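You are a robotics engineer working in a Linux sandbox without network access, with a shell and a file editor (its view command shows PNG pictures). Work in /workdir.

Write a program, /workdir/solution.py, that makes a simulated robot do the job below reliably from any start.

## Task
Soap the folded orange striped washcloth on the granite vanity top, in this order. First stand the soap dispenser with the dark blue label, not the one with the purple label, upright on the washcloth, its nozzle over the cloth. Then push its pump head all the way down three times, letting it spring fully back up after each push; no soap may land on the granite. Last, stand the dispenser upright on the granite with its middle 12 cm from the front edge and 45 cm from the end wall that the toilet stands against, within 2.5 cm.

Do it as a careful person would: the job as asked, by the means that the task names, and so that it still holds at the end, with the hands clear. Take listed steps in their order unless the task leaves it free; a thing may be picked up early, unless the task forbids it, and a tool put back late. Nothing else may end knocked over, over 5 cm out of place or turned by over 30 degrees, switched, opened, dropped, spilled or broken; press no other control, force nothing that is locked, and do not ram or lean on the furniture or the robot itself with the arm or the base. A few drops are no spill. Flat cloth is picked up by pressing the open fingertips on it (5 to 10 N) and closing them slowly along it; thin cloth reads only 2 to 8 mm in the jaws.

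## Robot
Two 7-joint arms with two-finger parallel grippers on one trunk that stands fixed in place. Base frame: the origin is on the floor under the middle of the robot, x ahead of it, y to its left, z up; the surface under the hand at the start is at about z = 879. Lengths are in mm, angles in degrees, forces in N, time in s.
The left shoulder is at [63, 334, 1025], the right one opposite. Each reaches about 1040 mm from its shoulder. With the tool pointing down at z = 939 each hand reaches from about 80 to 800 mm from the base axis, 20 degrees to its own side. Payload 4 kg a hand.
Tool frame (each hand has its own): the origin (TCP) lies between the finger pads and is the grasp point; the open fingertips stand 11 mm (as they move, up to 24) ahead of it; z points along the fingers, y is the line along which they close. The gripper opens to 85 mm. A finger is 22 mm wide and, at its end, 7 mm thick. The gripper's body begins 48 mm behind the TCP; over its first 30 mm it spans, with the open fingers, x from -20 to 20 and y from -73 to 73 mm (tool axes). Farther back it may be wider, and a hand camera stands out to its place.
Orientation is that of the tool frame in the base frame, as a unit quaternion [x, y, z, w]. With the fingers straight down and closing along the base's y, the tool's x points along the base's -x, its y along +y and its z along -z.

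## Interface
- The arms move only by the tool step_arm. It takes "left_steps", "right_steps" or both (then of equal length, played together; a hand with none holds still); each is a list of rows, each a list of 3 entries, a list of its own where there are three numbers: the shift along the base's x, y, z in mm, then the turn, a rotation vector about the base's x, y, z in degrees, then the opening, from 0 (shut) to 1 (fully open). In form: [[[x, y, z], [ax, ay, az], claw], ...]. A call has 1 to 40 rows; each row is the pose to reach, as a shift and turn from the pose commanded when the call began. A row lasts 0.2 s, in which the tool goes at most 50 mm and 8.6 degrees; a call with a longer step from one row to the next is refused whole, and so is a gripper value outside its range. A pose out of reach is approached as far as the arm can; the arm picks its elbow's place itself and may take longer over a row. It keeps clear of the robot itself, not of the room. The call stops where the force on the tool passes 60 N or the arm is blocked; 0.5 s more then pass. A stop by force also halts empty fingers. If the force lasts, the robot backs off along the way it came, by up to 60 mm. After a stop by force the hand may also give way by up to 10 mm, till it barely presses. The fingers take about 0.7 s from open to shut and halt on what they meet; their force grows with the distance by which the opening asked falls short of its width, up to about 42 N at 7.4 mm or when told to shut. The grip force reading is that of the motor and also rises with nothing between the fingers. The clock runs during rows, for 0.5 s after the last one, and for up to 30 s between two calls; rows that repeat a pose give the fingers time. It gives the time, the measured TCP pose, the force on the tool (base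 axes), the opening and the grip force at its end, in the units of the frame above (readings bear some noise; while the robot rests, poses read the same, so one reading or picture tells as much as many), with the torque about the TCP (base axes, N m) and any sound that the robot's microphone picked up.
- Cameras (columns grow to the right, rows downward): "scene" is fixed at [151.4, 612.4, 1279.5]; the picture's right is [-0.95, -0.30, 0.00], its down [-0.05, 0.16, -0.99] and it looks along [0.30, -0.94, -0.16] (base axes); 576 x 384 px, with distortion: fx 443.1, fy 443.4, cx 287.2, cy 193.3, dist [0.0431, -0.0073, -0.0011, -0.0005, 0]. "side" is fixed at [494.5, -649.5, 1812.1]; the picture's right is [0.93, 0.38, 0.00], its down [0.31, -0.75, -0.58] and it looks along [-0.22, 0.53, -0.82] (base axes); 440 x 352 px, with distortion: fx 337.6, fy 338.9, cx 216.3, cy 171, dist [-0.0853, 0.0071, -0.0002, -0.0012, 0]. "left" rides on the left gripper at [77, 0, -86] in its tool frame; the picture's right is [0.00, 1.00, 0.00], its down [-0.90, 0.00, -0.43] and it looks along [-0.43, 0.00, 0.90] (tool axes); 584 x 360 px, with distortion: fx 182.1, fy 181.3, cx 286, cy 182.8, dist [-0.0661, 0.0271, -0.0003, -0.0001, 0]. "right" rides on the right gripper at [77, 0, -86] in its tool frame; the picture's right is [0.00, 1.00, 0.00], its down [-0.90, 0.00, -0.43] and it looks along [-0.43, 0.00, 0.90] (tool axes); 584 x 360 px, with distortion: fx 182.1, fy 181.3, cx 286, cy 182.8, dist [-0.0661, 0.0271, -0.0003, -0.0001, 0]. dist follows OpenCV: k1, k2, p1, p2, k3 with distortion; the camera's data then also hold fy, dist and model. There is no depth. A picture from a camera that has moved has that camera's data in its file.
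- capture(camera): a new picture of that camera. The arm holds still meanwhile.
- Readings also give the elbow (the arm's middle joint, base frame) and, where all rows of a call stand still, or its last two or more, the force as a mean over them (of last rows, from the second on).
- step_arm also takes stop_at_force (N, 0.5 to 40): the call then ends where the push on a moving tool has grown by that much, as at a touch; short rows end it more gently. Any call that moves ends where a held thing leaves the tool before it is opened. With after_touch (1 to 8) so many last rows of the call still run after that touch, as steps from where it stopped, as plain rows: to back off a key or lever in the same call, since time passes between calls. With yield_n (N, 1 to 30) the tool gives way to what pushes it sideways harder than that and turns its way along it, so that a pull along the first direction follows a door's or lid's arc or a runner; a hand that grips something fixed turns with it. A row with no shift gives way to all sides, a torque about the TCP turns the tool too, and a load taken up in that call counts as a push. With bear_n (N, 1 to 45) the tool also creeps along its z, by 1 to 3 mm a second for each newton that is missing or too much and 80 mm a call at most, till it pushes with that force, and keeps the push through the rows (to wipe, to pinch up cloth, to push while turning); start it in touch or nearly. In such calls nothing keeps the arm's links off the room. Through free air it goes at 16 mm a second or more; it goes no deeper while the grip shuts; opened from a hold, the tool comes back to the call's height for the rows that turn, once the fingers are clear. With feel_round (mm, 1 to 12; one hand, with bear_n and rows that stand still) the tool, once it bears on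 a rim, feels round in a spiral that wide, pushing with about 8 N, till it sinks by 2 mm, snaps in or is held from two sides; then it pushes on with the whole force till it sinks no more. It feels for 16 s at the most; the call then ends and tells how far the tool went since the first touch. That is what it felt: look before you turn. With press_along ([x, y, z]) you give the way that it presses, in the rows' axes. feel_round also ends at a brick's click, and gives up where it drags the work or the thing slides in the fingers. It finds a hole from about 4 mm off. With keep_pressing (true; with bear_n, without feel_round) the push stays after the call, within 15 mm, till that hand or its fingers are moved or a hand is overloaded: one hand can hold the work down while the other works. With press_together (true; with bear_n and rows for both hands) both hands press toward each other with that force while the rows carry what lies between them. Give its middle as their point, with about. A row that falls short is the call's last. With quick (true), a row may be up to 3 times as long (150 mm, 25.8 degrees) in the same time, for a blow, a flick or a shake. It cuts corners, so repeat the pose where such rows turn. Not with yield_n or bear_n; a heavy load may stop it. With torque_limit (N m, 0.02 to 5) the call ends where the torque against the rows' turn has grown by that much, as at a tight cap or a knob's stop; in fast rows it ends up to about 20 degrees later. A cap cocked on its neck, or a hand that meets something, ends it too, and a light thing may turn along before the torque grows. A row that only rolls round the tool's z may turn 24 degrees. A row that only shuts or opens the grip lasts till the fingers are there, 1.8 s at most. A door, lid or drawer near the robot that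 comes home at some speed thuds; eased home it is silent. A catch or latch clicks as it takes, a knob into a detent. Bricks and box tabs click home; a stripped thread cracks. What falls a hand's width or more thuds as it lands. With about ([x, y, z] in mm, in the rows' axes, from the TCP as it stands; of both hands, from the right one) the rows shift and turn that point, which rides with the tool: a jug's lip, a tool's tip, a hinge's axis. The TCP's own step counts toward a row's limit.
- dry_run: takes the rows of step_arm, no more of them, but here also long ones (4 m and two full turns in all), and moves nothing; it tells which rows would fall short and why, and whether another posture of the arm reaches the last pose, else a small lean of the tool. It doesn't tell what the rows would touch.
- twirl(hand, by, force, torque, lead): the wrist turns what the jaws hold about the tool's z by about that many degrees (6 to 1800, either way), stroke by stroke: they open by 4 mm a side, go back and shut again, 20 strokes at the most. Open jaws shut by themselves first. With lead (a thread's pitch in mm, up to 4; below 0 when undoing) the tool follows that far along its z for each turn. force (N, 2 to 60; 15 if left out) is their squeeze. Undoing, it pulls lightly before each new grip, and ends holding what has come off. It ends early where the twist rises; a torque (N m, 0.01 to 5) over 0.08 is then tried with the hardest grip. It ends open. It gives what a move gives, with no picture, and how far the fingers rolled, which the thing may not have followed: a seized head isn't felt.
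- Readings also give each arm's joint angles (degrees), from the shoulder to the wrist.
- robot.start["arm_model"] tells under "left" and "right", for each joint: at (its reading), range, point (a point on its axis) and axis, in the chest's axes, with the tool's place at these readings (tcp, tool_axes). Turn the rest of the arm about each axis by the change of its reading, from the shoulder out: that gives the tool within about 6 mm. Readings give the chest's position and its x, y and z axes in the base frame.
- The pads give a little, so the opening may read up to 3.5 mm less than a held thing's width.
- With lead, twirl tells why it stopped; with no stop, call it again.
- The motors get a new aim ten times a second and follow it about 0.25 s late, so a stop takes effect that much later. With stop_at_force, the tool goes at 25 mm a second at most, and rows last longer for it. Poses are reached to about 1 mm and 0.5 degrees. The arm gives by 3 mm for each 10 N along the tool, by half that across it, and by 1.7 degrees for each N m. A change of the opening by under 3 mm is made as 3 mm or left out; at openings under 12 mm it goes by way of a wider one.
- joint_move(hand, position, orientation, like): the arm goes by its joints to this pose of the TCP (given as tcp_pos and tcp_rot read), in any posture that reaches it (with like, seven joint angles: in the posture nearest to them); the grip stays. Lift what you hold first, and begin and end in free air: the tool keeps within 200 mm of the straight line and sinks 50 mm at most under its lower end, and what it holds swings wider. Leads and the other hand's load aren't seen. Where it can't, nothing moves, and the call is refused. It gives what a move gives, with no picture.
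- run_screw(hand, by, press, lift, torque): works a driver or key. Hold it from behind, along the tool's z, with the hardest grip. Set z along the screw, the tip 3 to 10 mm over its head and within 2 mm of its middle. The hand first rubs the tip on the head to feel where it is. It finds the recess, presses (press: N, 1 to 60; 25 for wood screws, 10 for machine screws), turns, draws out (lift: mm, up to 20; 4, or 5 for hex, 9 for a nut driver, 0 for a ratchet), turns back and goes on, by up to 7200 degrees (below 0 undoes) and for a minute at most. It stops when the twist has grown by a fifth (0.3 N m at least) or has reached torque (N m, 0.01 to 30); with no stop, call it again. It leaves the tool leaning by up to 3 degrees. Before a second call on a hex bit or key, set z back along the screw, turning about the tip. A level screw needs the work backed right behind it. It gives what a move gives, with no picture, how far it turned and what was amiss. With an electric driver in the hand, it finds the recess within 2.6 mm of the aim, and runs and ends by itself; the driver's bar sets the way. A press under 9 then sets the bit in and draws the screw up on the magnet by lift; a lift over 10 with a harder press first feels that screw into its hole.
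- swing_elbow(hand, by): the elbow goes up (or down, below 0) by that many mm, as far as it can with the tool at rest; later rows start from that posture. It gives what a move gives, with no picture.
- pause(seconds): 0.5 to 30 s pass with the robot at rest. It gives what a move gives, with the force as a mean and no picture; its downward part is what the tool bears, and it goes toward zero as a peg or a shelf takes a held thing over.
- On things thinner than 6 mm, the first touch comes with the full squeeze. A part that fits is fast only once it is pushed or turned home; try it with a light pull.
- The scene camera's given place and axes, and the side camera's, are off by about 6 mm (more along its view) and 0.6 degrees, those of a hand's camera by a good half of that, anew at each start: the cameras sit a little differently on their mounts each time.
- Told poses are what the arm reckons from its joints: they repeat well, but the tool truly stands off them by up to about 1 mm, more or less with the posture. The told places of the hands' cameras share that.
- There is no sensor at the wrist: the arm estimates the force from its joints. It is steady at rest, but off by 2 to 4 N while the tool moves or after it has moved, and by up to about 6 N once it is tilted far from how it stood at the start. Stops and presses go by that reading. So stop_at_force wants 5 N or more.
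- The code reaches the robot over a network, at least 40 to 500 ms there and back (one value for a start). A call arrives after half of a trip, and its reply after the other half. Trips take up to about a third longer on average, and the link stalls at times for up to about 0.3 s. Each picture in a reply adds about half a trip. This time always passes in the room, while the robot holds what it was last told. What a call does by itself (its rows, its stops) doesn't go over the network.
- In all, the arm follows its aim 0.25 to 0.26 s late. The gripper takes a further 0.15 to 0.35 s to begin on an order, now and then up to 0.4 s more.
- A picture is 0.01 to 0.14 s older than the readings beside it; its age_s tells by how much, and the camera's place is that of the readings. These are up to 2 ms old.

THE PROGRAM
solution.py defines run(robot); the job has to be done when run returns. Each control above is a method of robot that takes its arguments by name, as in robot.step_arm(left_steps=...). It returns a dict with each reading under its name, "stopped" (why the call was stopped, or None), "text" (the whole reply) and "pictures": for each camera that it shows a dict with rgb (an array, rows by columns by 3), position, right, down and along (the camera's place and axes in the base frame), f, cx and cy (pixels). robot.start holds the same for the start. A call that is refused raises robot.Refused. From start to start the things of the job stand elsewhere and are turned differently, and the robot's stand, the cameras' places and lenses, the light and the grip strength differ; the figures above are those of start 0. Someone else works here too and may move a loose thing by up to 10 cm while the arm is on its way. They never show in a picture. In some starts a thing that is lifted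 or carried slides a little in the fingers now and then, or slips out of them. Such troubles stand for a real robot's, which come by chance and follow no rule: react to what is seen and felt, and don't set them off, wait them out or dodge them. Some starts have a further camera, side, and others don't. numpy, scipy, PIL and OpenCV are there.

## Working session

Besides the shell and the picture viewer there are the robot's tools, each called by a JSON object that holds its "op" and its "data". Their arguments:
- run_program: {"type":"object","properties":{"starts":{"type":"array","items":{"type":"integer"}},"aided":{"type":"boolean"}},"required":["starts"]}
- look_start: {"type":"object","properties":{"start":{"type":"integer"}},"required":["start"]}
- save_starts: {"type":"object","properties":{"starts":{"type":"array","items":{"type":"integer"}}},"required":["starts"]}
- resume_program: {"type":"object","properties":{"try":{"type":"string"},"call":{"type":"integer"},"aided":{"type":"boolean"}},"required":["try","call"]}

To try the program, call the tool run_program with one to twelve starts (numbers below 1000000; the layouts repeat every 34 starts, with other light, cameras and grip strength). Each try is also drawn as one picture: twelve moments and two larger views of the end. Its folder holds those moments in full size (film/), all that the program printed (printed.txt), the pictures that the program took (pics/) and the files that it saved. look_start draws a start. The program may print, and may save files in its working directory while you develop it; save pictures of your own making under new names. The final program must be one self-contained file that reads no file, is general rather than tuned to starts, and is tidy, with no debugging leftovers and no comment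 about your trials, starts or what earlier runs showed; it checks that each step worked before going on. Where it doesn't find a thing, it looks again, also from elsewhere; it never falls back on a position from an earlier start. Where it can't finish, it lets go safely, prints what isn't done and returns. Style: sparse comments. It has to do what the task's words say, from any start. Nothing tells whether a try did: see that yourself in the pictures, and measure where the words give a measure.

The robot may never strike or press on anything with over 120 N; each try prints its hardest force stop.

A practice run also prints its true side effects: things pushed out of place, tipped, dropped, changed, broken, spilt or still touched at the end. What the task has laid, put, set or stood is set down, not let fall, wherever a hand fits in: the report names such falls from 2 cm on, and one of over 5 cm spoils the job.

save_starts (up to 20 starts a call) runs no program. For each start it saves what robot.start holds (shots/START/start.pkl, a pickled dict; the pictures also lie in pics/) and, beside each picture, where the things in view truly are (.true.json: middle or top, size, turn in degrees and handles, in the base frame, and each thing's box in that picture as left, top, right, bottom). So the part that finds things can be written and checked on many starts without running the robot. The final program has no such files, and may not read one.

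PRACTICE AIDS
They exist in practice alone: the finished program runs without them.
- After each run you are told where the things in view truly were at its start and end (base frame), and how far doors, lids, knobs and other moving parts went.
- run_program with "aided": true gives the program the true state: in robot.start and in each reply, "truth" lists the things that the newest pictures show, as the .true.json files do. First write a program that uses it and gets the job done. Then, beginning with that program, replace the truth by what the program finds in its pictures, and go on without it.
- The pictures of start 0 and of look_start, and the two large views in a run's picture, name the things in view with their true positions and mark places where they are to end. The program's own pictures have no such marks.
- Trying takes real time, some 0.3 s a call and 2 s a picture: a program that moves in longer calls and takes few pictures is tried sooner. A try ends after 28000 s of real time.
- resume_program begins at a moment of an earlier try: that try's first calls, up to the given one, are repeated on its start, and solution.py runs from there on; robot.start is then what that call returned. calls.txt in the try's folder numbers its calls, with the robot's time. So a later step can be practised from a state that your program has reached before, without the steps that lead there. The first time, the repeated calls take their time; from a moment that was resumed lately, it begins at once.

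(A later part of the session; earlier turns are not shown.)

View /workdir/pics/a.png

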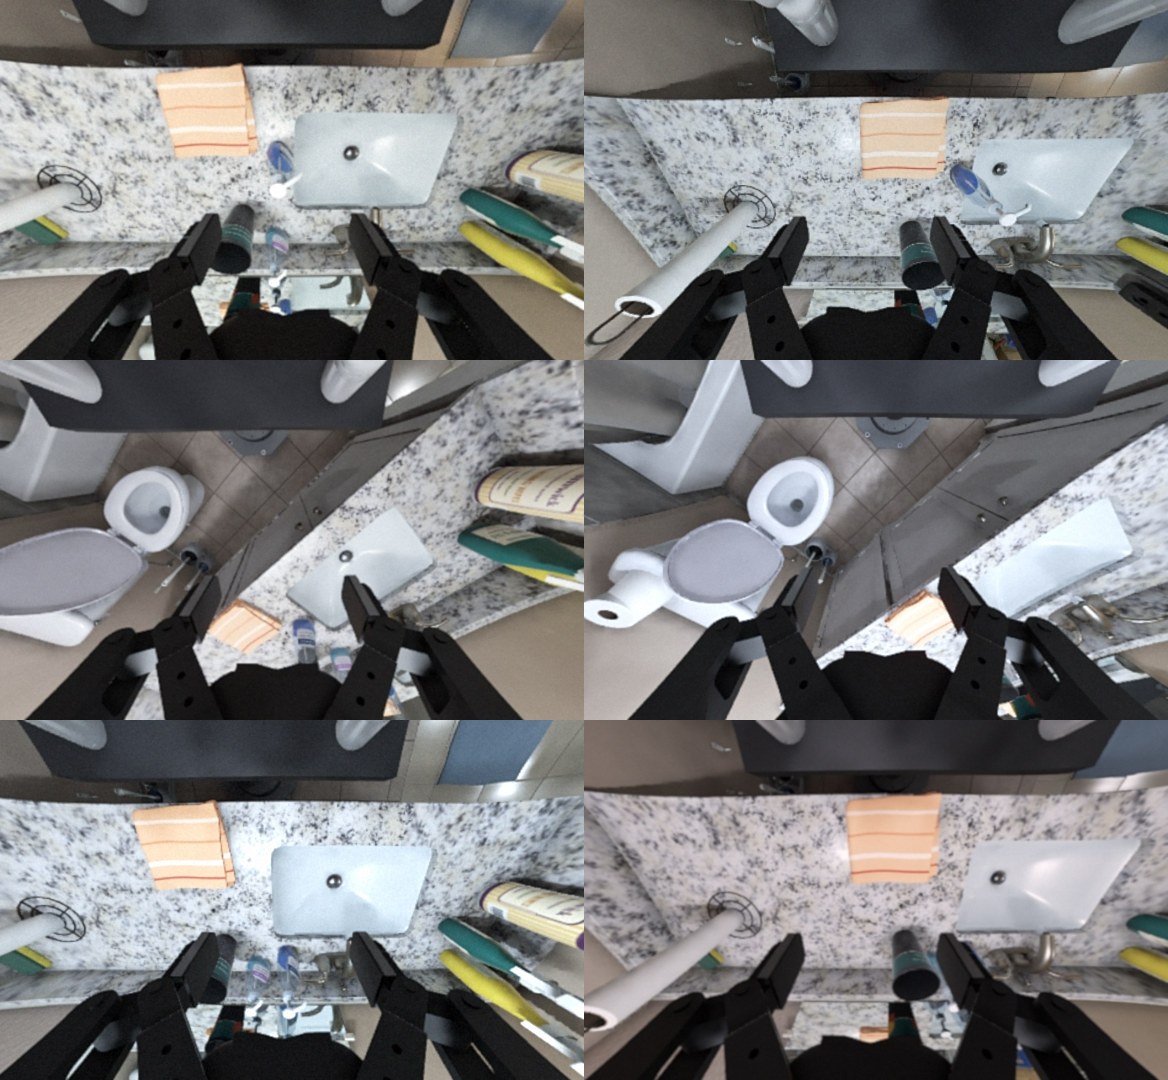

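```bash
cd /workdir; python3 - <<'E'
import cv2,numpy as np,glob
fs=sorted(glob.glob('runs/009_start44/pics/*_right.png'))[1:]
print(fs)
ims=[cv2.imread(f) for f in fs][:12]
while len(ims)%3: ims.append(ims[0]*0)
cv2.imwrite('pics/a.png',np.vstack([np.hstack(ims[i:i+3]) for i in range(0,len(ims),3)]))
E
cat runs/009_start44/calls.txt | head -80; cat runs/009_start44/pics/007_right.json
```

```text
['runs/009_start44/pics/007_right.png', 'runs/009_start44/pics/009_right.png', 'runs/009_start44/pics/013_right.png', 'runs/009_start44/pics/015_right.png', 'runs/009_start44/pics/017_right.png', 'runs/009_start44/pics/020_right.png', 'runs/009_start44/pics/025_right.png', 'runs/009_start44/pics/028_right.png', 'runs/009_start44/pics/048_right.png', 'runs/009_start44/pics/050_right.png', 'runs/009_start44/pics/055_right.png', 'runs/009_start44/pics/057_right.png', 'runs/009_start44/pics/059_right.png', 'runs/009_start44/pics/064_right.png']
1 3.1 s step_arm
2 5.5 s step_arm
3 8.7 s step_arm
4 11.5 s step_arm
5 11.5 s capture
6 13.7 s step_arm
7 13.8 s capture
8 15.7 s step_arm
9 16.7 s step_arm
10 16.8 s capture
11 18.5 s step_arm
12 18.6 s capture
13 20.8 s step_arm
14 20.9 s capture
15 23.1 s step_arm
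16 23.2 s capture
17 25.4 s step_arm
18 27.2 s step_arm
19 28.8 s step_arm
20 28.9 s capture
21 30.6 s step_arm
22 31.8 s step_arm
23 31.9 s capture
24 33.3 s step_arm
25 34.7 s step_arm
26 36.1 s step_arm
27 37.5 s step_arm
28 38.9 s step_arm
29 40.2 s step_arm
30 41.6 s step_arm
31 43.0 s step_arm
32 45.8 s step_arm
33 49.4 s step_arm
34 52.2 s step_arm
35 55.8 s step_arm
36 58.6 s step_arm
37 59.4 s step_arm
38 59.4 s capture
39 61.0 s step_arm
40 61.1 s capture
41 63.3 s step_arm
42 65.2 s step_arm
43 66.0 s step_arm
44 66.1 s capture
45 67.9 s step_arm
46 68.0 s capture
47 69.8 s step_arm
48 69.9 s capture
49 72.6 s step_arm
50 73.8 s step_arm
51 75.2 s step_arm
52 75.3 s capture
{"position": [604.4, 79.3, 1225.5], "right": [0.6152, -0.7884, 0.0059], "down": [-0.7631, -0.5974, -0.2468], "along": [0.1981, 0.1473, -0.969], "f": 182.1, "cx": 286.0, "cy": 182.8, "fy": 181.3, "dist": [-0.0661, 0.0271, -0.0003, -0.0001, 0], "model": "radial", "age_s": 0.019}
```

View /workdir/pics/a.png

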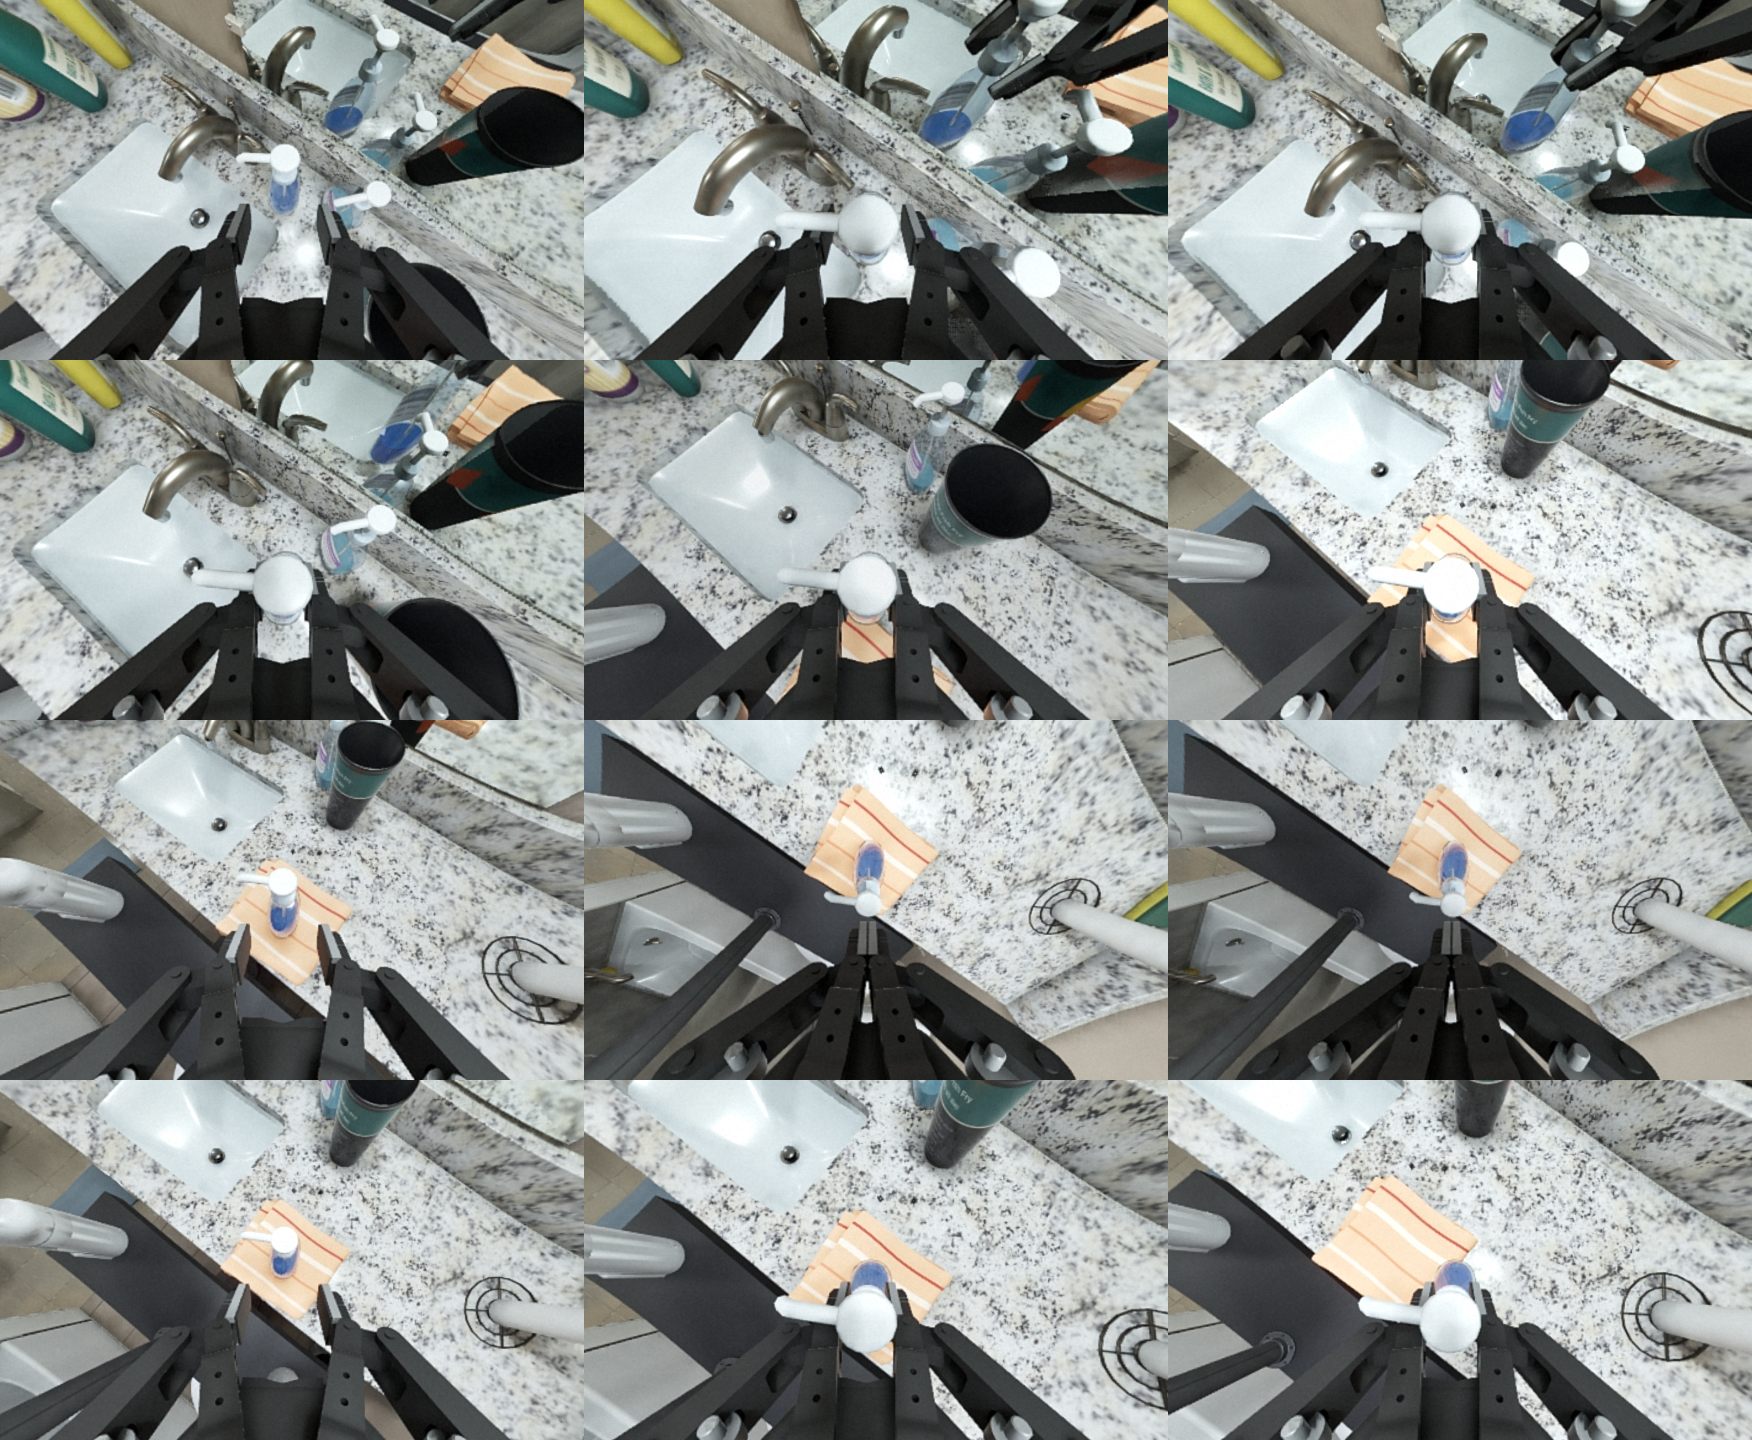

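```bash
cd /workdir; python3 - <<'E'
import pickle,numpy as np
for s in (0,3,7,9):
    d=pickle.load(open(f'shots/{s}/start.pkl','rb'))
    print(s,d['left_joint angles'],d['right_joint angles'],d['left_elbow'],d['right_elbow'])
    for c in ('left','right'):
        p=d['pictures'][c]
        from scipy.spatial.transform import Rotation as Rot
        R=Rot.from_quat(d[c+'_tcp_rot']).as_matrix()
        print('  ',c,np.round(R.T@(np.array(p['position'])-d[c+'_tcp_pos']),1),np.round(R.T@p['along'],3),p['f'],p['cx'],p['cy'],p['rgb'].shape,p.get('dist'))
print(d.keys()); print(d['arm_model']['left'])
E
cat > dev/e5.py <<'E'
import numpy as np, pickle
from scipy.spatial.transform import Rotation as Rot
TOP=879
def tool(az, tilt):
    a,t=np.radians(az),np.radians(tilt)
    z=np.array([np.cos(a)*np.sin(t),np.sin(a)*np.sin(t),-np.cos(t)])
    y=np.array([np.sin(a),-np.cos(a),0])
    return np.column_stack([np.cross(y,z),y,z])
SH={'left':np.array([63,334,1025.]),'right':np.array([63,-334,1025.])}
def run(robot):
    last=dict(robot.start); views=[]
    def keep(h,p):
        views.append(dict(p,hand=h,tcp=last[h+'_tcp_pos'],rot=last[h+'_tcp_rot'],opening=last[h+'_opening']))
    def shot(h):
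        r=robot.capture(camera=h); keep(h,r['pictures'][h])
    for h in SH: keep(h,robot.start['pictures'][h])
    T={t['name']:t for t in robot.start['truth']}
    V=T['vanity top']; a=np.radians(V['yaw']-180); U=np.array([np.cos(a),np.sin(a),0]); W=np.array([-U[1],U[0],0])
    O=np.array(V['top'])-160*U-420*W
    def pose(h): return np.array(last[h+'_tcp_pos']),Rot.from_quat(last[h+'_tcp_rot']).as_matrix()
    def go(h,p,R):
        p0,R0=pose(h); d=p-p0; rv=np.degrees(Rot.from_matrix(R@R0.T).as_rotvec())
        n=int(max(1,np.ceil(np.linalg.norm(d)/45),np.ceil(np.linalg.norm(rv)/8)))
        last.update(robot.step_arm(**{h+'_steps':[[list(d*i/n),list(rv*i/n),0.0] for i in range(1,n+1)]}))
        if 'out of reach' in last['text'] or last['stopped']: print('SHORT',h,np.round(p),np.round(pose(h)[0]),last['stopped'])
        log.write(f"{h} {last['time_s']} {np.round(p)} {last[h+'_joint angles']} {last[h+'_elbow']}\n")
    log=open('log.txt','w')
    for h,s in(('left',1),('right',-1)):
        q=list(last[h+'_joint angles']); q[6]-=180*np.sign(q[6])
        try:
            last.update(robot.joint_move(hand=h,position=[350,s*380 if s>0 else -280,1250],orientation=list(Rot.from_matrix(tool(-s*10,30)).as_quat()),like=q))
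        except robot.Refused as e: print('REF',h,e)
        log.write(f"{h} {last['time_s']} {last[h+'_joint angles']} {last[h+'_elbow']}\n")
        shot(h)
    def hover(h,p,daz=0,tilt=30):
        p=np.array(p,float)
        while True:
            d=p-SH[h]; az=np.degrees(np.arctan2(d[1],d[0]))+daz
            for t in range(tilt,66,5):
                R=tool(az,t)
                if np.linalg.norm(p-309.5*R[:,2]-SH[h])<705:
                    go(h,p,R); shot(h); return
            p[:2]-=20*d[:2]/np.linalg.norm(d[:2])
    B=np.array(T['blue soap bottle']['centre']); B[2]=TOP
    def toward(h,X,back,z):
        d=X-SH[h]; d[2]=0; p=X-back*d/np.linalg.norm(d); p[2]=z; return p
    hover('left',toward('left',B,170,1240),0,35)
    go('left',np.array([350,380,1250.]),tool(-10,30))
    hover('right',O+40*U+420*W+[0,0,361],-30)
    hover('right',O+240*U+500*W+[0,0,361],-40)
    hover('right',O+60*U+700*W+[0,0,361],0)
    hover('right',toward('right',B,200,1200),0,40)
    hover('right',toward('right',B,50,1170),0,40)
    pickle.dump(dict(views=views,truth=T,O=O,U=U,W=W),open('views.pkl','wb'))
    print('t',last['time_s'])
E
cp dev/e5.py solution.py
```

```text
0 [36.6, 18.6, -8.9, 48.0, 3.2, 113.7, 136.1] [49.2, -1.8, 21.8, 72.2, 0.7, 109.5, 152.9] [169.8, 254.9, 1423.9] [57.0, -342.2, 1445.2]
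   left [ 77.2  -0.3 -85.8] [-0.431  0.001  0.902] 182.1 286.0 182.8 (360, 584, 3) [-0.0661  0.0271 -0.0003 -0.0001  0.    ]
   right [ 76.1  -0.1 -87.7] [-0.431  0.     0.902] 182.1 286.0 182.8 (360, 584, 3) [-0.0661  0.0271 -0.0003 -0.0001  0.    ]
3 [35.1, 0.3, 7.5, 70.2, -0.1, 109.4, 152.3] [29.8, 8.1, -5.2, 61.6, 0.7, 110.2, 145.4] [66.2, 333.0, 1445.9] [113.9, -305.0, 1441.1]
   left [ 76.2  -0.3 -86. ] [-0.43   0.001  0.903] 182.1 286.0 182.8 (360, 584, 3) [-0.0661  0.0271 -0.0003 -0.0001  0.    ]
   right [ 76.8   0.7 -87.6] [-0.429  0.     0.903] 182.1 286.0 182.8 (360, 584, 3) [-0.0661  0.0271 -0.0003 -0.0001  0.    ]
7 [-13.2, 7.3, 29.2, 63.4, -3.8, 110.0, -139.0] [49.2, -2.0, 21.8, 72.4, 0.8, 109.3, 152.9] [114.1, 349.0, 1442.0] [56.0, -343.0, 1444.8]
   left [ 77.1   0.6 -85.6] [-0.43  -0.     0.903] 182.1 286.0 182.8 (360, 584, 3) [-0.0661  0.0271 -0.0003 -0.0001  0.    ]
   right [ 77.2  -0.5 -87.5] [-0.43   0.     0.903] 182.1 286.0 182.8 (360, 584, 3) [-0.0661  0.0271 -0.0003 -0.0001  0.    ]
9 [22.6, 5.0, -10.1, 65.5, 0.9, 109.6, 147.8] [31.2, 9.0, -4.6, 60.7, 0.8, 110.3, 144.5] [95.0, 321.1, 1443.9] [118.8, -301.1, 1440.0]
   left [ 77.2   0.  -85.8] [-0.431  0.001  0.903] 182.1 286.0 182.8 (360, 584, 3) [-0.0661  0.0271 -0.0003 -0.0001  0.    ]
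   right [ 76.9  -0.3 -87. ] [-0.43   0.     0.903] 182.1 286.0 182.8 (360, 584, 3) [-0.0661  0.0271 -0.0003 -0.0001  0.    ]
dict_keys(['stopped', 'text', 'time_s', 'left_tcp_pos', 'left_tcp_rot', 'left_force', 'left_wrist_torque', 'left_opening', 'left_grip_force', 'left_joint angles', 'left_elbow', 'right_tcp_pos', 'right_tcp_rot', 'right_force', 'right_wrist_torque', 'right_opening', 'right_grip_force', 'right_joint angles', 'right_elbow', 'chest position', 'chest axes', 'pictures', 'arm_model'])
{'at': [22.61, 4.99, -10.06, 65.51, 0.95, 109.56, 147.79], 'range': [[-175.0, 175.0], [-126.0, 126.0], [-175.0, 175.0], [2.0, 145.0], [-175.0, 175.0], [-117.0, 117.0], [-175.0, 175.0]], 'point': [[60.0, 330.0, -128.4], [62.1, 335.0, 0.0], [81.4, 333.8, 209.6], [94.9, 321.4, 419.3], [257.4, 211.0, 489.2], [341.7, 157.5, 524.6], [341.7, 157.4, 357.2]], 'axis': [[0.0, 0.0, -1.0], [0.3844, 0.9232, 0.0], [0.0804, -0.0335, 0.9962], [0.5391, 0.8421, -0.0152], [0.7963, -0.5037, 0.3349], [0.5345, 0.8452, 0.0004], [0.0003, 0.0003, -1.0]], 'slides': [False, False, False, False, False, False, False], 'tcp': [341.7, 157.5, 215.1], 'tool_axes': [[-1.0, 0.0017, -0.0003], [0.0017, 1.0, 0.0003], [0.0003, 0.0003, -1.0]]}
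```

{"op": "run_program", "data": {"starts": [36,37,41,42], "aided": true}}

```text
start 36: the program ran to its end; ended at 35 s after 17 calls; force stops 0; side effects: none; picture: runs/010_start36/film.png
truly, at the start (base frame, mm): blue soap bottle middle [633.0, 210.0, 961.0], turned -144.0 degrees; orange washcloth middle [335.0, -73.0, 890.0], its own corners [[425.0, 29.0, 882.0], [409.0, 32.0, 887.0], [409.0, 35.0, 893.0], [426.0, 13.0, 897.0]], 27% lying open; blue soap pump middle [628.0, 217.0, 1072.0], slid to -0.0 (shut 0.0, open 13.0); vanity top top [390.0, -330.0, 879.0], turned 180.0 degrees; wipes tub lid middle [457.0, 727.0, 1094.0], turned to -0.0 degrees (shut 0.0, open 120.0); bathroom spray trigger middle [544.0, 618.0, 1087.0], turned to -0.0 degrees (shut 0.0, open 22.0); wipes tub middle [458.0, 727.0, 984.0], turned -80.0 degrees; bathroom spray middle [563.0, 650.0, 1009.0], turned -30.0 degrees; glass spray trigger middle [662.0, 664.0, 1115.0], turned to -0.0 degrees (shut 0.0, open 22.0); tall plastic cup middle [615.0, -26.0, 963.0], turned -125.0 degrees; lilac soap pump middle [684.0, 79.0, 1044.0], slid to -0.0 (shut 0.0, open 13.0)
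truly, at the end (base frame, mm): blue soap bottle middle [633.0, 210.0, 961.0], turned -144.0 degrees; orange washcloth middle [335.0, -73.0, 890.0], its own corners [[425.0, 29.0, 882.0], [409.0, 32.0, 887.0], [409.0, 35.0, 893.0], [426.0, 13.0, 897.0]], 27% lying open; blue soap pump middle [628.0, 217.0, 1072.0], slid to -0.0 (shut 0.0, open 13.0); vanity top top [390.0, -330.0, 879.0], turned 180.0 degrees; lilac soap pump middle [684.0, 79.0, 1044.0], slid to -0.0 (shut 0.0, open 13.0); cold faucet handle middle [677.0, 262.0, 944.0], turned to -0.0 degrees (shut 0.0, open 75.0); lilac soap bottle middle [690.0, 74.0, 947.0], turned -130.0 degrees; sink drain lift rod middle [709.0, 326.0, 951.0], slid to -0.0 (shut 0.0, open 24.0); tall plastic cup middle [615.0, -26.0, 963.0], turned -125.0 degrees; hot faucet handle middle [678.0, 390.0, 944.0], turned to 0.0 degrees (shut 0.0, open 75.0); bathroom spray trigger middle [544.0, 618.0, 1087.0], turned to -0.0 degrees (shut 0.0, open 22.0); wipes tub lid middle [457.0, 727.0, 1094.0], turned to -0.0 degrees (shut 0.0, open 120.0); glass spray trigger middle [662.0, 664.0, 1115.0], turned to -0.0 degrees (shut 0.0, open 22.0); bathroom spray middle [563.0, 650.0, 1009.0], turned -30.0 degrees; wipes tub middle [458.0, 727.0, 984.0], turned -80.0 degrees
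truly, parts that move: blue soap pump slides from 0 (shut) to 13 (open) mm: -0 at the start, -0 to -0 on the way, -0 at the end; wipes tub lid turns from 0 (shut) to 120 (open) degrees: -0 at the start, -0 to -0 on the way, -0 at the end; bathroom spray trigger turns from 0 (shut) to 22 (open) degrees: -0 at the start, -0 to -0 on the way, -0 at the end; glass spray trigger turns from 0 (shut) to 22 (open) degrees: -0 at the start, -0 to -0 on the way, -0 at the end; lilac soap pump slides from 0 (shut) to 13 (open) mm: -0 at the start, -0 to -0 on the way, -0 at the end; hot faucet handle turns from 0 (shut) to 75 (open) degrees: 0 at the start, 0 to 0 on the way, 0 at the end; cold faucet handle turns from 0 (shut) to 75 (open) degrees: -0 at the start, -0 to -0 on the way, -0 at the end; sink drain lift rod slides from 0 (shut) to 24 (open) mm: -0 at the start, -0 to -0 on the way, -0 at the end
t 34.5

start 37: the program ran to its end; ended at 36 s after 17 calls; force stops 0; side effects: none; picture: runs/010_start37/film.png
truly, at the start (base frame, mm): blue soap bottle middle [770.0, 251.0, 961.0], turned -100.0 degrees; orange washcloth middle [783.0, 44.0, 890.0], its own corners [[775.0, 179.0, 882.0], [762.0, 171.0, 887.0], [759.0, 173.0, 893.0], [787.0, 169.0, 897.0]], 27% lying open; blue soap pump middle [762.0, 252.0, 1072.0], slid to -0.0 (shut 0.0, open 13.0); vanity top top [1004.0, -99.0, 879.0], turned -135.0 degrees
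truly, at the end (base frame, mm): blue soap bottle middle [770.0, 251.0, 961.0], turned -100.0 degrees; orange washcloth middle [783.0, 44.0, 890.0], its own corners [[775.0, 179.0, 882.0], [762.0, 171.0, 887.0], [759.0, 173.0, 893.0], [787.0, 169.0, 897.0]], 27% lying open; blue soap pump middle [762.0, 252.0, 1072.0], slid to -0.0 (shut 0.0, open 13.0); vanity top top [1004.0, -99.0, 879.0], turned -135.0 degrees; lilac soap pump middle [923.0, 398.0, 1044.0], slid to -0.0 (shut 0.0, open 13.0); tall plastic cup middle [948.0, 275.0, 963.0], turned -80.0 degrees; bathroom spray trigger middle [442.0, 680.0, 1087.0], turned to -0.0 degrees (shut 0.0, open 22.0); lilac soap bottle middle [931.0, 399.0, 947.0], turned -85.0 degrees; cold faucet handle middle [789.0, 523.0, 944.0], turned to 0.0 degrees (shut 0.0, open 75.0); wipes tub middle [305.0, 697.0, 984.0], turned -35.0 degrees; sink drain lift rod middle [766.0, 590.0, 951.0], slid to -0.0 (shut 0.0, open 24.0); bathroom spray middle [433.0, 716.0, 1009.0], turned 15.0 degrees
truly, parts that move: blue soap pump slides from 0 (shut) to 13 (open) mm: -0 at the start, -0 to -0 on the way, -0 at the end; bathroom spray trigger turns from 0 (shut) to 22 (open) degrees: -0 at the start, -0 to -0 on the way, -0 at the end; wipes tub lid turns from 0 (shut) to 120 (open) degrees: -0 at the start, -0 to -0 on the way, -0 at the end; lilac soap pump slides from 0 (shut) to 13 (open) mm: -0 at the start, -0 to -0 on the way, -0 at the end; cold faucet handle turns from 0 (shut) to 75 (open) degrees: 0 at the start, 0 to 0 on the way, 0 at the end; mini hair clip jaw turns from 0 (shut) to 55 (open) degrees: -0 at the start, -0 to -0 on the way, -0 at the end; sink drain lift rod slides from 0 (shut) to 24 (open) mm: -0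 at the start, -0 to -0 on the way, -0 at the end
t 35.9

start 41: the program ran to its end; ended at 39 s after 17 calls; force stops 0; side effects: none; picture: runs/010_start41/film.png
truly, at the start (base frame, mm): blue soap bottle middle [652.0, 115.0, 961.0], turned -145.0 degrees; orange washcloth middle [335.0, -123.0, 890.0], its own corners [[425.0, -21.0, 882.0], [409.0, -18.0, 887.0], [409.0, -15.0, 893.0], [426.0, -37.0, 897.0]], 27% lying open; blue soap pump middle [648.0, 121.0, 1072.0], slid to -0.0 (shut 0.0, open 13.0); vanity top top [390.0, -380.0, 879.0], turned 180.0 degrees; lilac soap pump middle [684.0, 29.0, 1044.0], slid to -0.0 (shut 0.0, open 13.0); tall plastic cup middle [615.0, -76.0, 963.0], turned -125.0 degrees; cold faucet handle middle [677.0, 212.0, 944.0], turned to 0.0 degrees (shut 0.0, open 75.0)
truly, at the end (base frame, mm): blue soap bottle middle [652.0, 115.0, 961.0], turned -145.0 degrees; orange washcloth middle [335.0, -123.0, 890.0], its own corners [[425.0, -21.0, 882.0], [409.0, -18.0, 887.0], [409.0, -15.0, 893.0], [426.0, -37.0, 897.0]], 27% lying open; blue soap pump middle [648.0, 121.0, 1072.0], slid to -0.0 (shut 0.0, open 13.0); vanity top top [390.0, -380.0, 879.0], turned 180.0 degrees; lilac soap pump middle [684.0, 29.0, 1044.0], slid to -0.0 (shut 0.0, open 13.0); lilac soap bottle middle [690.0, 24.0, 947.0], turned -130.0 degrees; tall plastic cup middle [615.0, -76.0, 963.0], turned -125.0 degrees; cold faucet handle middle [677.0, 212.0, 944.0], turned to 0.0 degrees (shut 0.0, open 75.0); sink drain lift rod middle [709.0, 276.0, 951.0], slid to -0.0 (shut 0.0, open 24.0); bathroom spray trigger middle [544.0, 568.0, 1087.0], turned to -0.0 degrees (shut 0.0, open 22.0); hot faucet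 handle middle [677.0, 340.0, 944.0], turned to 0.0 degrees (shut 0.0, open 75.0); wipes tub lid middle [457.0, 677.0, 1094.0], turned to -0.0 degrees (shut 0.0, open 120.0); wipes tub middle [458.0, 677.0, 984.0], turned -80.0 degrees; glass spray trigger middle [662.0, 614.0, 1115.0], turned to -0.0 degrees (shut 0.0, open 22.0); bathroom spray middle [563.0, 600.0, 1009.0], turned -30.0 degrees
truly, parts that move: blue soap pump slides from 0 (shut) to 13 (open) mm: -0 at the start, -0 to -0 on the way, -0 at the end; lilac soap pump slides from 0 (shut) to 13 (open) mm: -0 at the start, -0 to -0 on the way, -0 at the end; cold faucet handle turns from 0 (shut) to 75 (open) degrees: 0 at the start, 0 to 0 on the way, 0 at the end; bathroom spray trigger turns from 0 (shut) to 22 (open) degrees: -0 at the start, -0 to -0 on the way, -0 at the end; wipes tub lid turns from 0 (shut) to 120 (open) degrees: -0 at the start, -0 to -0 on the way, -0 at the end; glass spray trigger turns from 0 (shut) to 22 (open) degrees: -0 at the start, -0 to -0 on the way, -0 at the end; sink drain lift rod slides from 0 (shut) to 24 (open) mm: -0 at the start, -0 to -0 on the way, -0 at the end; hot faucet handle turns from 0 (shut) to 75 (open) degrees: 0 at the start, 0 to 0 on the way, 0 at the end
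t 38.8

start 42: the program ran to its end; ended at 35 s after 17 calls; force stops 0; side effects: none; picture: runs/010_start42/film.png
truly, at the start (base frame, mm): blue soap bottle middle [702.0, 115.0, 961.0], turned -145.0 degrees; orange washcloth middle [385.0, -123.0, 890.0], its own corners [[475.0, -21.0, 882.0], [459.0, -18.0, 887.0], [459.0, -15.0, 893.0], [476.0, -37.0, 897.0]], 27% lying open; blue soap pump middle [698.0, 121.0, 1072.0], slid to -0.0 (shut 0.0, open 13.0); vanity top top [440.0, -380.0, 879.0], turned 180.0 degrees; wipes tub lid middle [507.0, 677.0, 1094.0], turned to -0.0 degrees (shut 0.0, open 120.0); bathroom spray trigger middle [594.0, 567.0, 1087.0], turned to -0.0 degrees (shut 0.0, open 22.0); wipes tub middle [508.0, 677.0, 984.0], turned -80.0 degrees; bathroom spray middle [613.0, 600.0, 1009.0], turned -30.0 degrees; glass spray trigger middle [712.0, 614.0, 1115.0], turned to -0.0 degrees (shut 0.0, open 22.0)
truly, at the end (base frame, mm): blue soap bottle middle [702.0, 115.0, 961.0], turned -145.0 degrees; orange washcloth middle [385.0, -123.0, 890.0], its own corners [[475.0, -21.0, 882.0], [459.0, -18.0, 887.0], [459.0, -15.0, 893.0], [476.0, -37.0, 897.0]], 27% lying open; blue soap pump middle [698.0, 121.0, 1072.0], slid to -0.0 (shut 0.0, open 13.0); vanity top top [440.0, -380.0, 879.0], turned 180.0 degrees; lilac soap pump middle [734.0, 29.0, 1044.0], slid to -0.0 (shut 0.0, open 13.0); lilac soap bottle middle [740.0, 24.0, 947.0], turned -130.0 degrees; tall plastic cup middle [665.0, -76.0, 963.0], turned -125.0 degrees; cold faucet handle middle [727.0, 212.0, 944.0], turned to 0.0 degrees (shut 0.0, open 75.0); sink drain lift rod middle [759.0, 276.0, 951.0], slid to -0.0 (shut 0.0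, open 24.0); hot faucet handle middle [727.0, 340.0, 944.0], turned to 0.0 degrees (shut 0.0, open 75.0); bathroom spray trigger middle [594.0, 567.0, 1087.0], turned to -0.0 degrees (shut 0.0, open 22.0); wipes tub lid middle [507.0, 677.0, 1094.0], turned to -0.0 degrees (shut 0.0, open 120.0); wipes tub middle [508.0, 677.0, 984.0], turned -80.0 degrees; bathroom spray middle [613.0, 600.0, 1009.0], turned -30.0 degrees
truly, parts that move: blue soap pump slides from 0 (shut) to 13 (open) mm: -0 at the start, -0 to -0 on the way, -0 at the end; wipes tub lid turns from 0 (shut) to 120 (open) degrees: -0 at the start, -0 to -0 on the way, -0 at the end; bathroom spray trigger turns from 0 (shut) to 22 (open) degrees: -0 at the start, -0 to -0 on the way, -0 at the end; glass spray trigger turns from 0 (shut) to 22 (open) degrees: -0 at the start, -0 to -0 on the way, -0 at the end; lilac soap pump slides from 0 (shut) to 13 (open) mm: -0 at the start, -0 to -0 on the way, -0 at the end; cold faucet handle turns from 0 (shut) to 75 (open) degrees: 0 at the start, 0 to 0 on the way, 0 at the end; sink drain lift rod slides from 0 (shut) to 24 (open) mm: -0 at the start, -0 to -0 on the way, -0 at the end; hot faucet handle turns from 0 (shut) to 75 (open) degrees: 0 at the start, 0 to 0 on the way, 0 at the end
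t 34.7
```

```bash
cd /workdir; cat runs/010_start3[67]/log.txt; python3 - <<'E'
import cv2,numpy as np,pickle
for s in (36,37):
    d=pickle.load(open(f'runs/010_start{s}/views.pkl','rb'))
    ims=[v['rgb'][:,:,::-1] for v in d['views']][1:]
    while len(ims)%3: ims.append(ims[0]*0)
    cv2.imwrite(f'pics/a{s}.png',np.vstack([np.hstack(ims[i:i+3]) for i in range(0,len(ims),3)]))
E
```

```text
left 9.2 [-21.4, -20.0, 4.1, 91.9, -15.6, 83.1, 34.0] [-75.9, 282.9, 1419.9]
right 17.7 [19.6, -22.2, 4.7, 92.9, 4.2, 79.4, -4.3] [-87.8, -388.0, 1414.2]
left 20.1 [ 467.  246. 1240.] [-18.2, -10.1, -21.7, 89.2, -9.2, 65.7, 9.2] [-14.0, 311.9, 1439.1]
left 21.8 [ 350.  380. 1250.] [-21.9, -20.1, 3.8, 92.1, -15.9, 82.9, 34.2] [-76.0, 280.9, 1420.0]
right 23.5 [ 270. -330. 1240.] [-0.1, -29.3, -13.8, 96.5, 13.1, 89.1, -39.9] [-147.0, -335.0, 1391.1]
right 26.1 [ 470. -250. 1240.] [0.0, 1.8, -29.8, 76.8, 26.0, 85.2, -56.9] [70.0, -335.8, 1444.9]
right 30.0 [ 290.  -50. 1240.] [19.7, -14.1, -19.7, 89.3, -10.5, 74.5, 11.5] [-37.0, -370.8, 1432.1]
right 32.8 [ 488.   72. 1200.] [23.5, 11.5, -24.4, 79.6, 7.5, 50.0, -4.4] [136.8, -302.9, 1437.9]
right 34.5 [ 597.  175. 1170.] [34.1, 34.0, -20.2, 51.9, 16.3, 56.0, -7.6] [256.8, -203.9, 1375.1]
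left 8.7 [42.9, -29.2, 28.3, 92.5, 15.7, 83.0, -1.6] [-84.0, 471.9, 1394.0]
right 17.2 [16.4, -22.1, 3.2, 92.9, 2.9, 79.2, -2.7] [-89.8, -380.0, 1414.9]
left 20.5 [ 601.  271. 1240.] [43.0, 8.9, 46.7, 73.5, -12.5, 66.0, 9.7] [116.0, 288.0, 1440.1]
left 23.7 [ 350.  380. 1250.] [44.2, -29.8, 28.1, 93.0, 16.8, 82.7, -3.3] [-84.1, 478.1, 1390.9]
right 26.9 [ 880. -191. 1240.] [24.1, 44.1, 3.7, 37.7, 46.9, 52.7, -56.6] [329.9, -215.2, 1327.2]
right 29.5 [ 798.  -62. 1240.] [39.9, 42.5, 8.0, 40.7, 51.1, 61.9, -65.9] [282.1, -151.9, 1335.0]
right 32.0 [ 735.   28. 1240.] [19.3, 37.2, -25.2, 37.3, 21.1, 62.7, -7.2] [299.9, -252.0, 1360.9]
right 33.9 [ 616.  123. 1200.] [26.3, 31.8, -27.6, 51.6, 20.3, 59.7, -9.5] [259.0, -238.1, 1383.9]
right 35.9 [ 731.  219. 1170.] [31.8, 47.6, -23.6, 37.9, 24.9, 42.5, -9.5] [326.0, -172.0, 1309.8]
```

View /workdir/pics/a36.png

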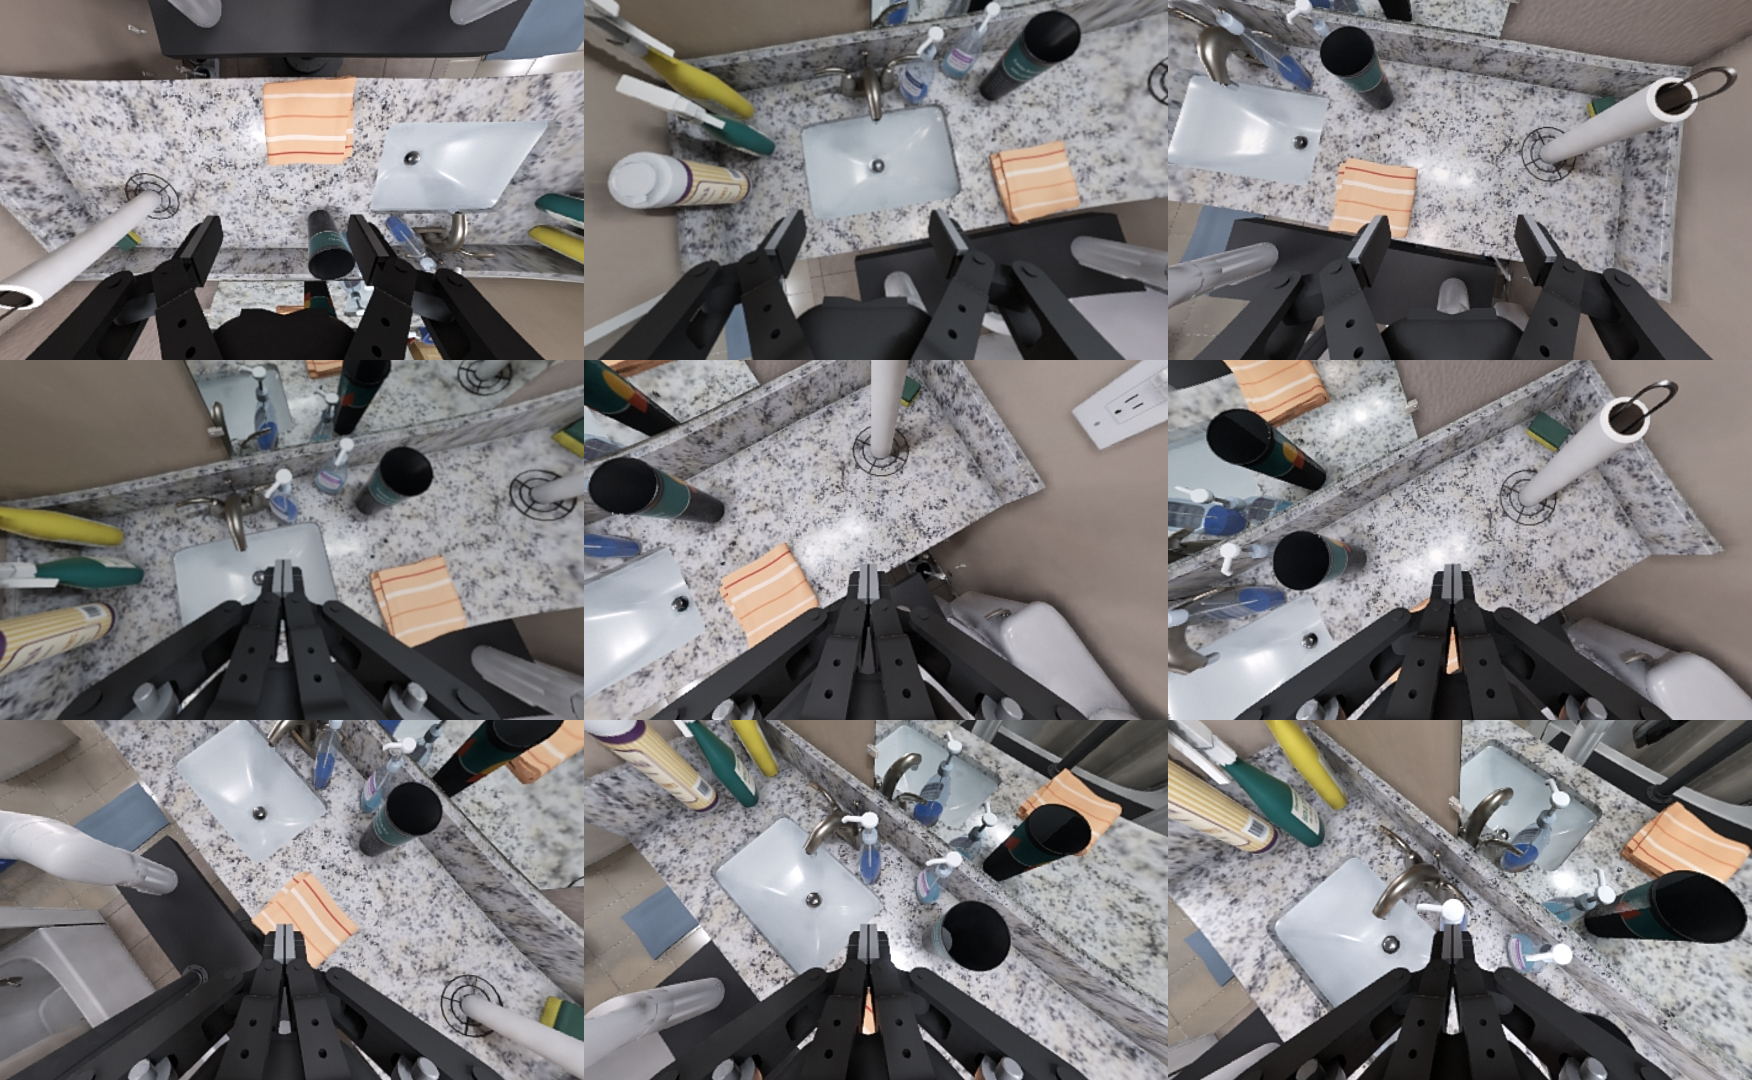

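View /workdir/pics/a37.png

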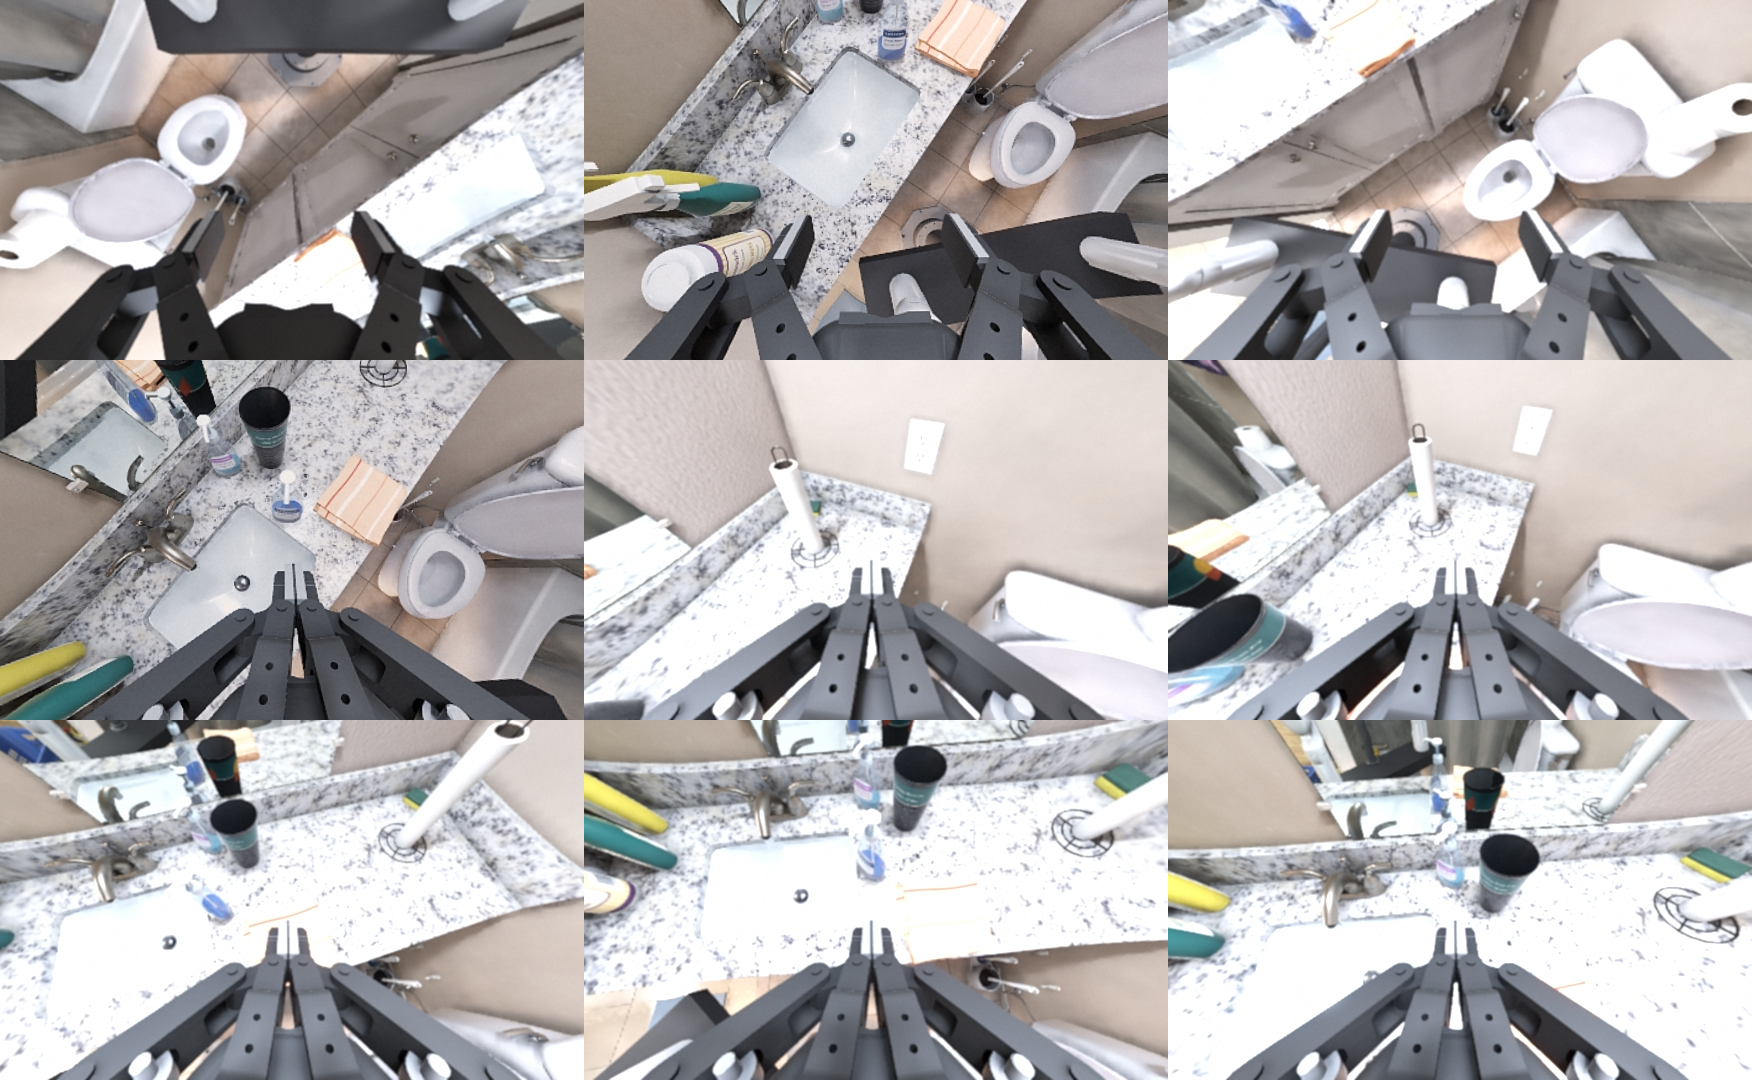

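{"op": "save_starts", "data": {"starts": [71,105,139,173,207,241,275,309,343,377,411,445,479,513,547,581,615,649,683,717]}}

```text
shots/71: start.pkl, pics/000_scene.true.json, pics/000_right.true.json, pics/000_left.true.json, pics/000_side.true.json
shots/105: start.pkl, pics/000_scene.true.json, pics/000_right.true.json, pics/000_left.true.json, pics/000_side.true.json
shots/139: start.pkl, pics/000_scene.true.json, pics/000_right.true.json, pics/000_left.true.json, pics/000_side.true.json
shots/173: start.pkl, pics/000_scene.true.json, pics/000_right.true.json, pics/000_left.true.json, pics/000_side.true.json
shots/207: start.pkl, pics/000_scene.true.json, pics/000_right.true.json, pics/000_left.true.json, pics/000_side.true.json
shots/241: start.pkl, pics/000_scene.true.json, pics/000_right.true.json, pics/000_left.true.json, pics/000_side.true.json
shots/275: start.pkl, pics/000_scene.true.json, pics/000_right.true.json, pics/000_left.true.json, pics/000_side.true.json
shots/309: start.pkl, pics/000_scene.true.json, pics/000_right.true.json, pics/000_left.true.json, pics/000_side.true.json
shots/343: start.pkl, pics/000_scene.true.json, pics/000_right.true.json, pics/000_left.true.json, pics/000_side.true.json
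shots/377: start.pkl, pics/000_scene.true.json, pics/000_right.true.json, pics/000_left.true.json, pics/000_side.true.json
shots/411: start.pkl, pics/000_scene.true.json, pics/000_right.true.json, pics/000_left.true.json, pics/000_side.true.json
shots/445: start.pkl, pics/000_scene.true.json, pics/000_right.true.json, pics/000_left.true.json, pics/000_side.true.json
shots/479: start.pkl, pics/000_scene.true.json, pics/000_right.true.json, pics/000_left.true.json, pics/000_side.true.json
shots/513: start.pkl, pics/000_scene.true.json, pics/000_right.true.json, pics/000_left.true.json, pics/000_side.true.json
shots/547: start.pkl, pics/000_scene.true.json, pics/000_right.true.json, pics/000_left.true.json, pics/000_side.true.json
shots/581: start.pkl, pics/000_scene.true.json, pics/000_right.true.json, pics/000_left.true.json, pics/000_side.true.json
shots/615: start.pkl, pics/000_scene.true.json, pics/000_right.true.json, pics/000_left.true.json, pics/000_side.true.json
shots/649: start.pkl, pics/000_scene.true.json, pics/000_right.true.json, pics/000_left.true.json, pics/000_side.true.json
shots/683: start.pkl, pics/000_scene.true.json, pics/000_right.true.json, pics/000_left.true.json, pics/000_side.true.json
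shots/717: start.pkl, pics/000_scene.true.json, pics/000_right.true.json, pics/000_left.true.json, pics/000_side.true.json
```

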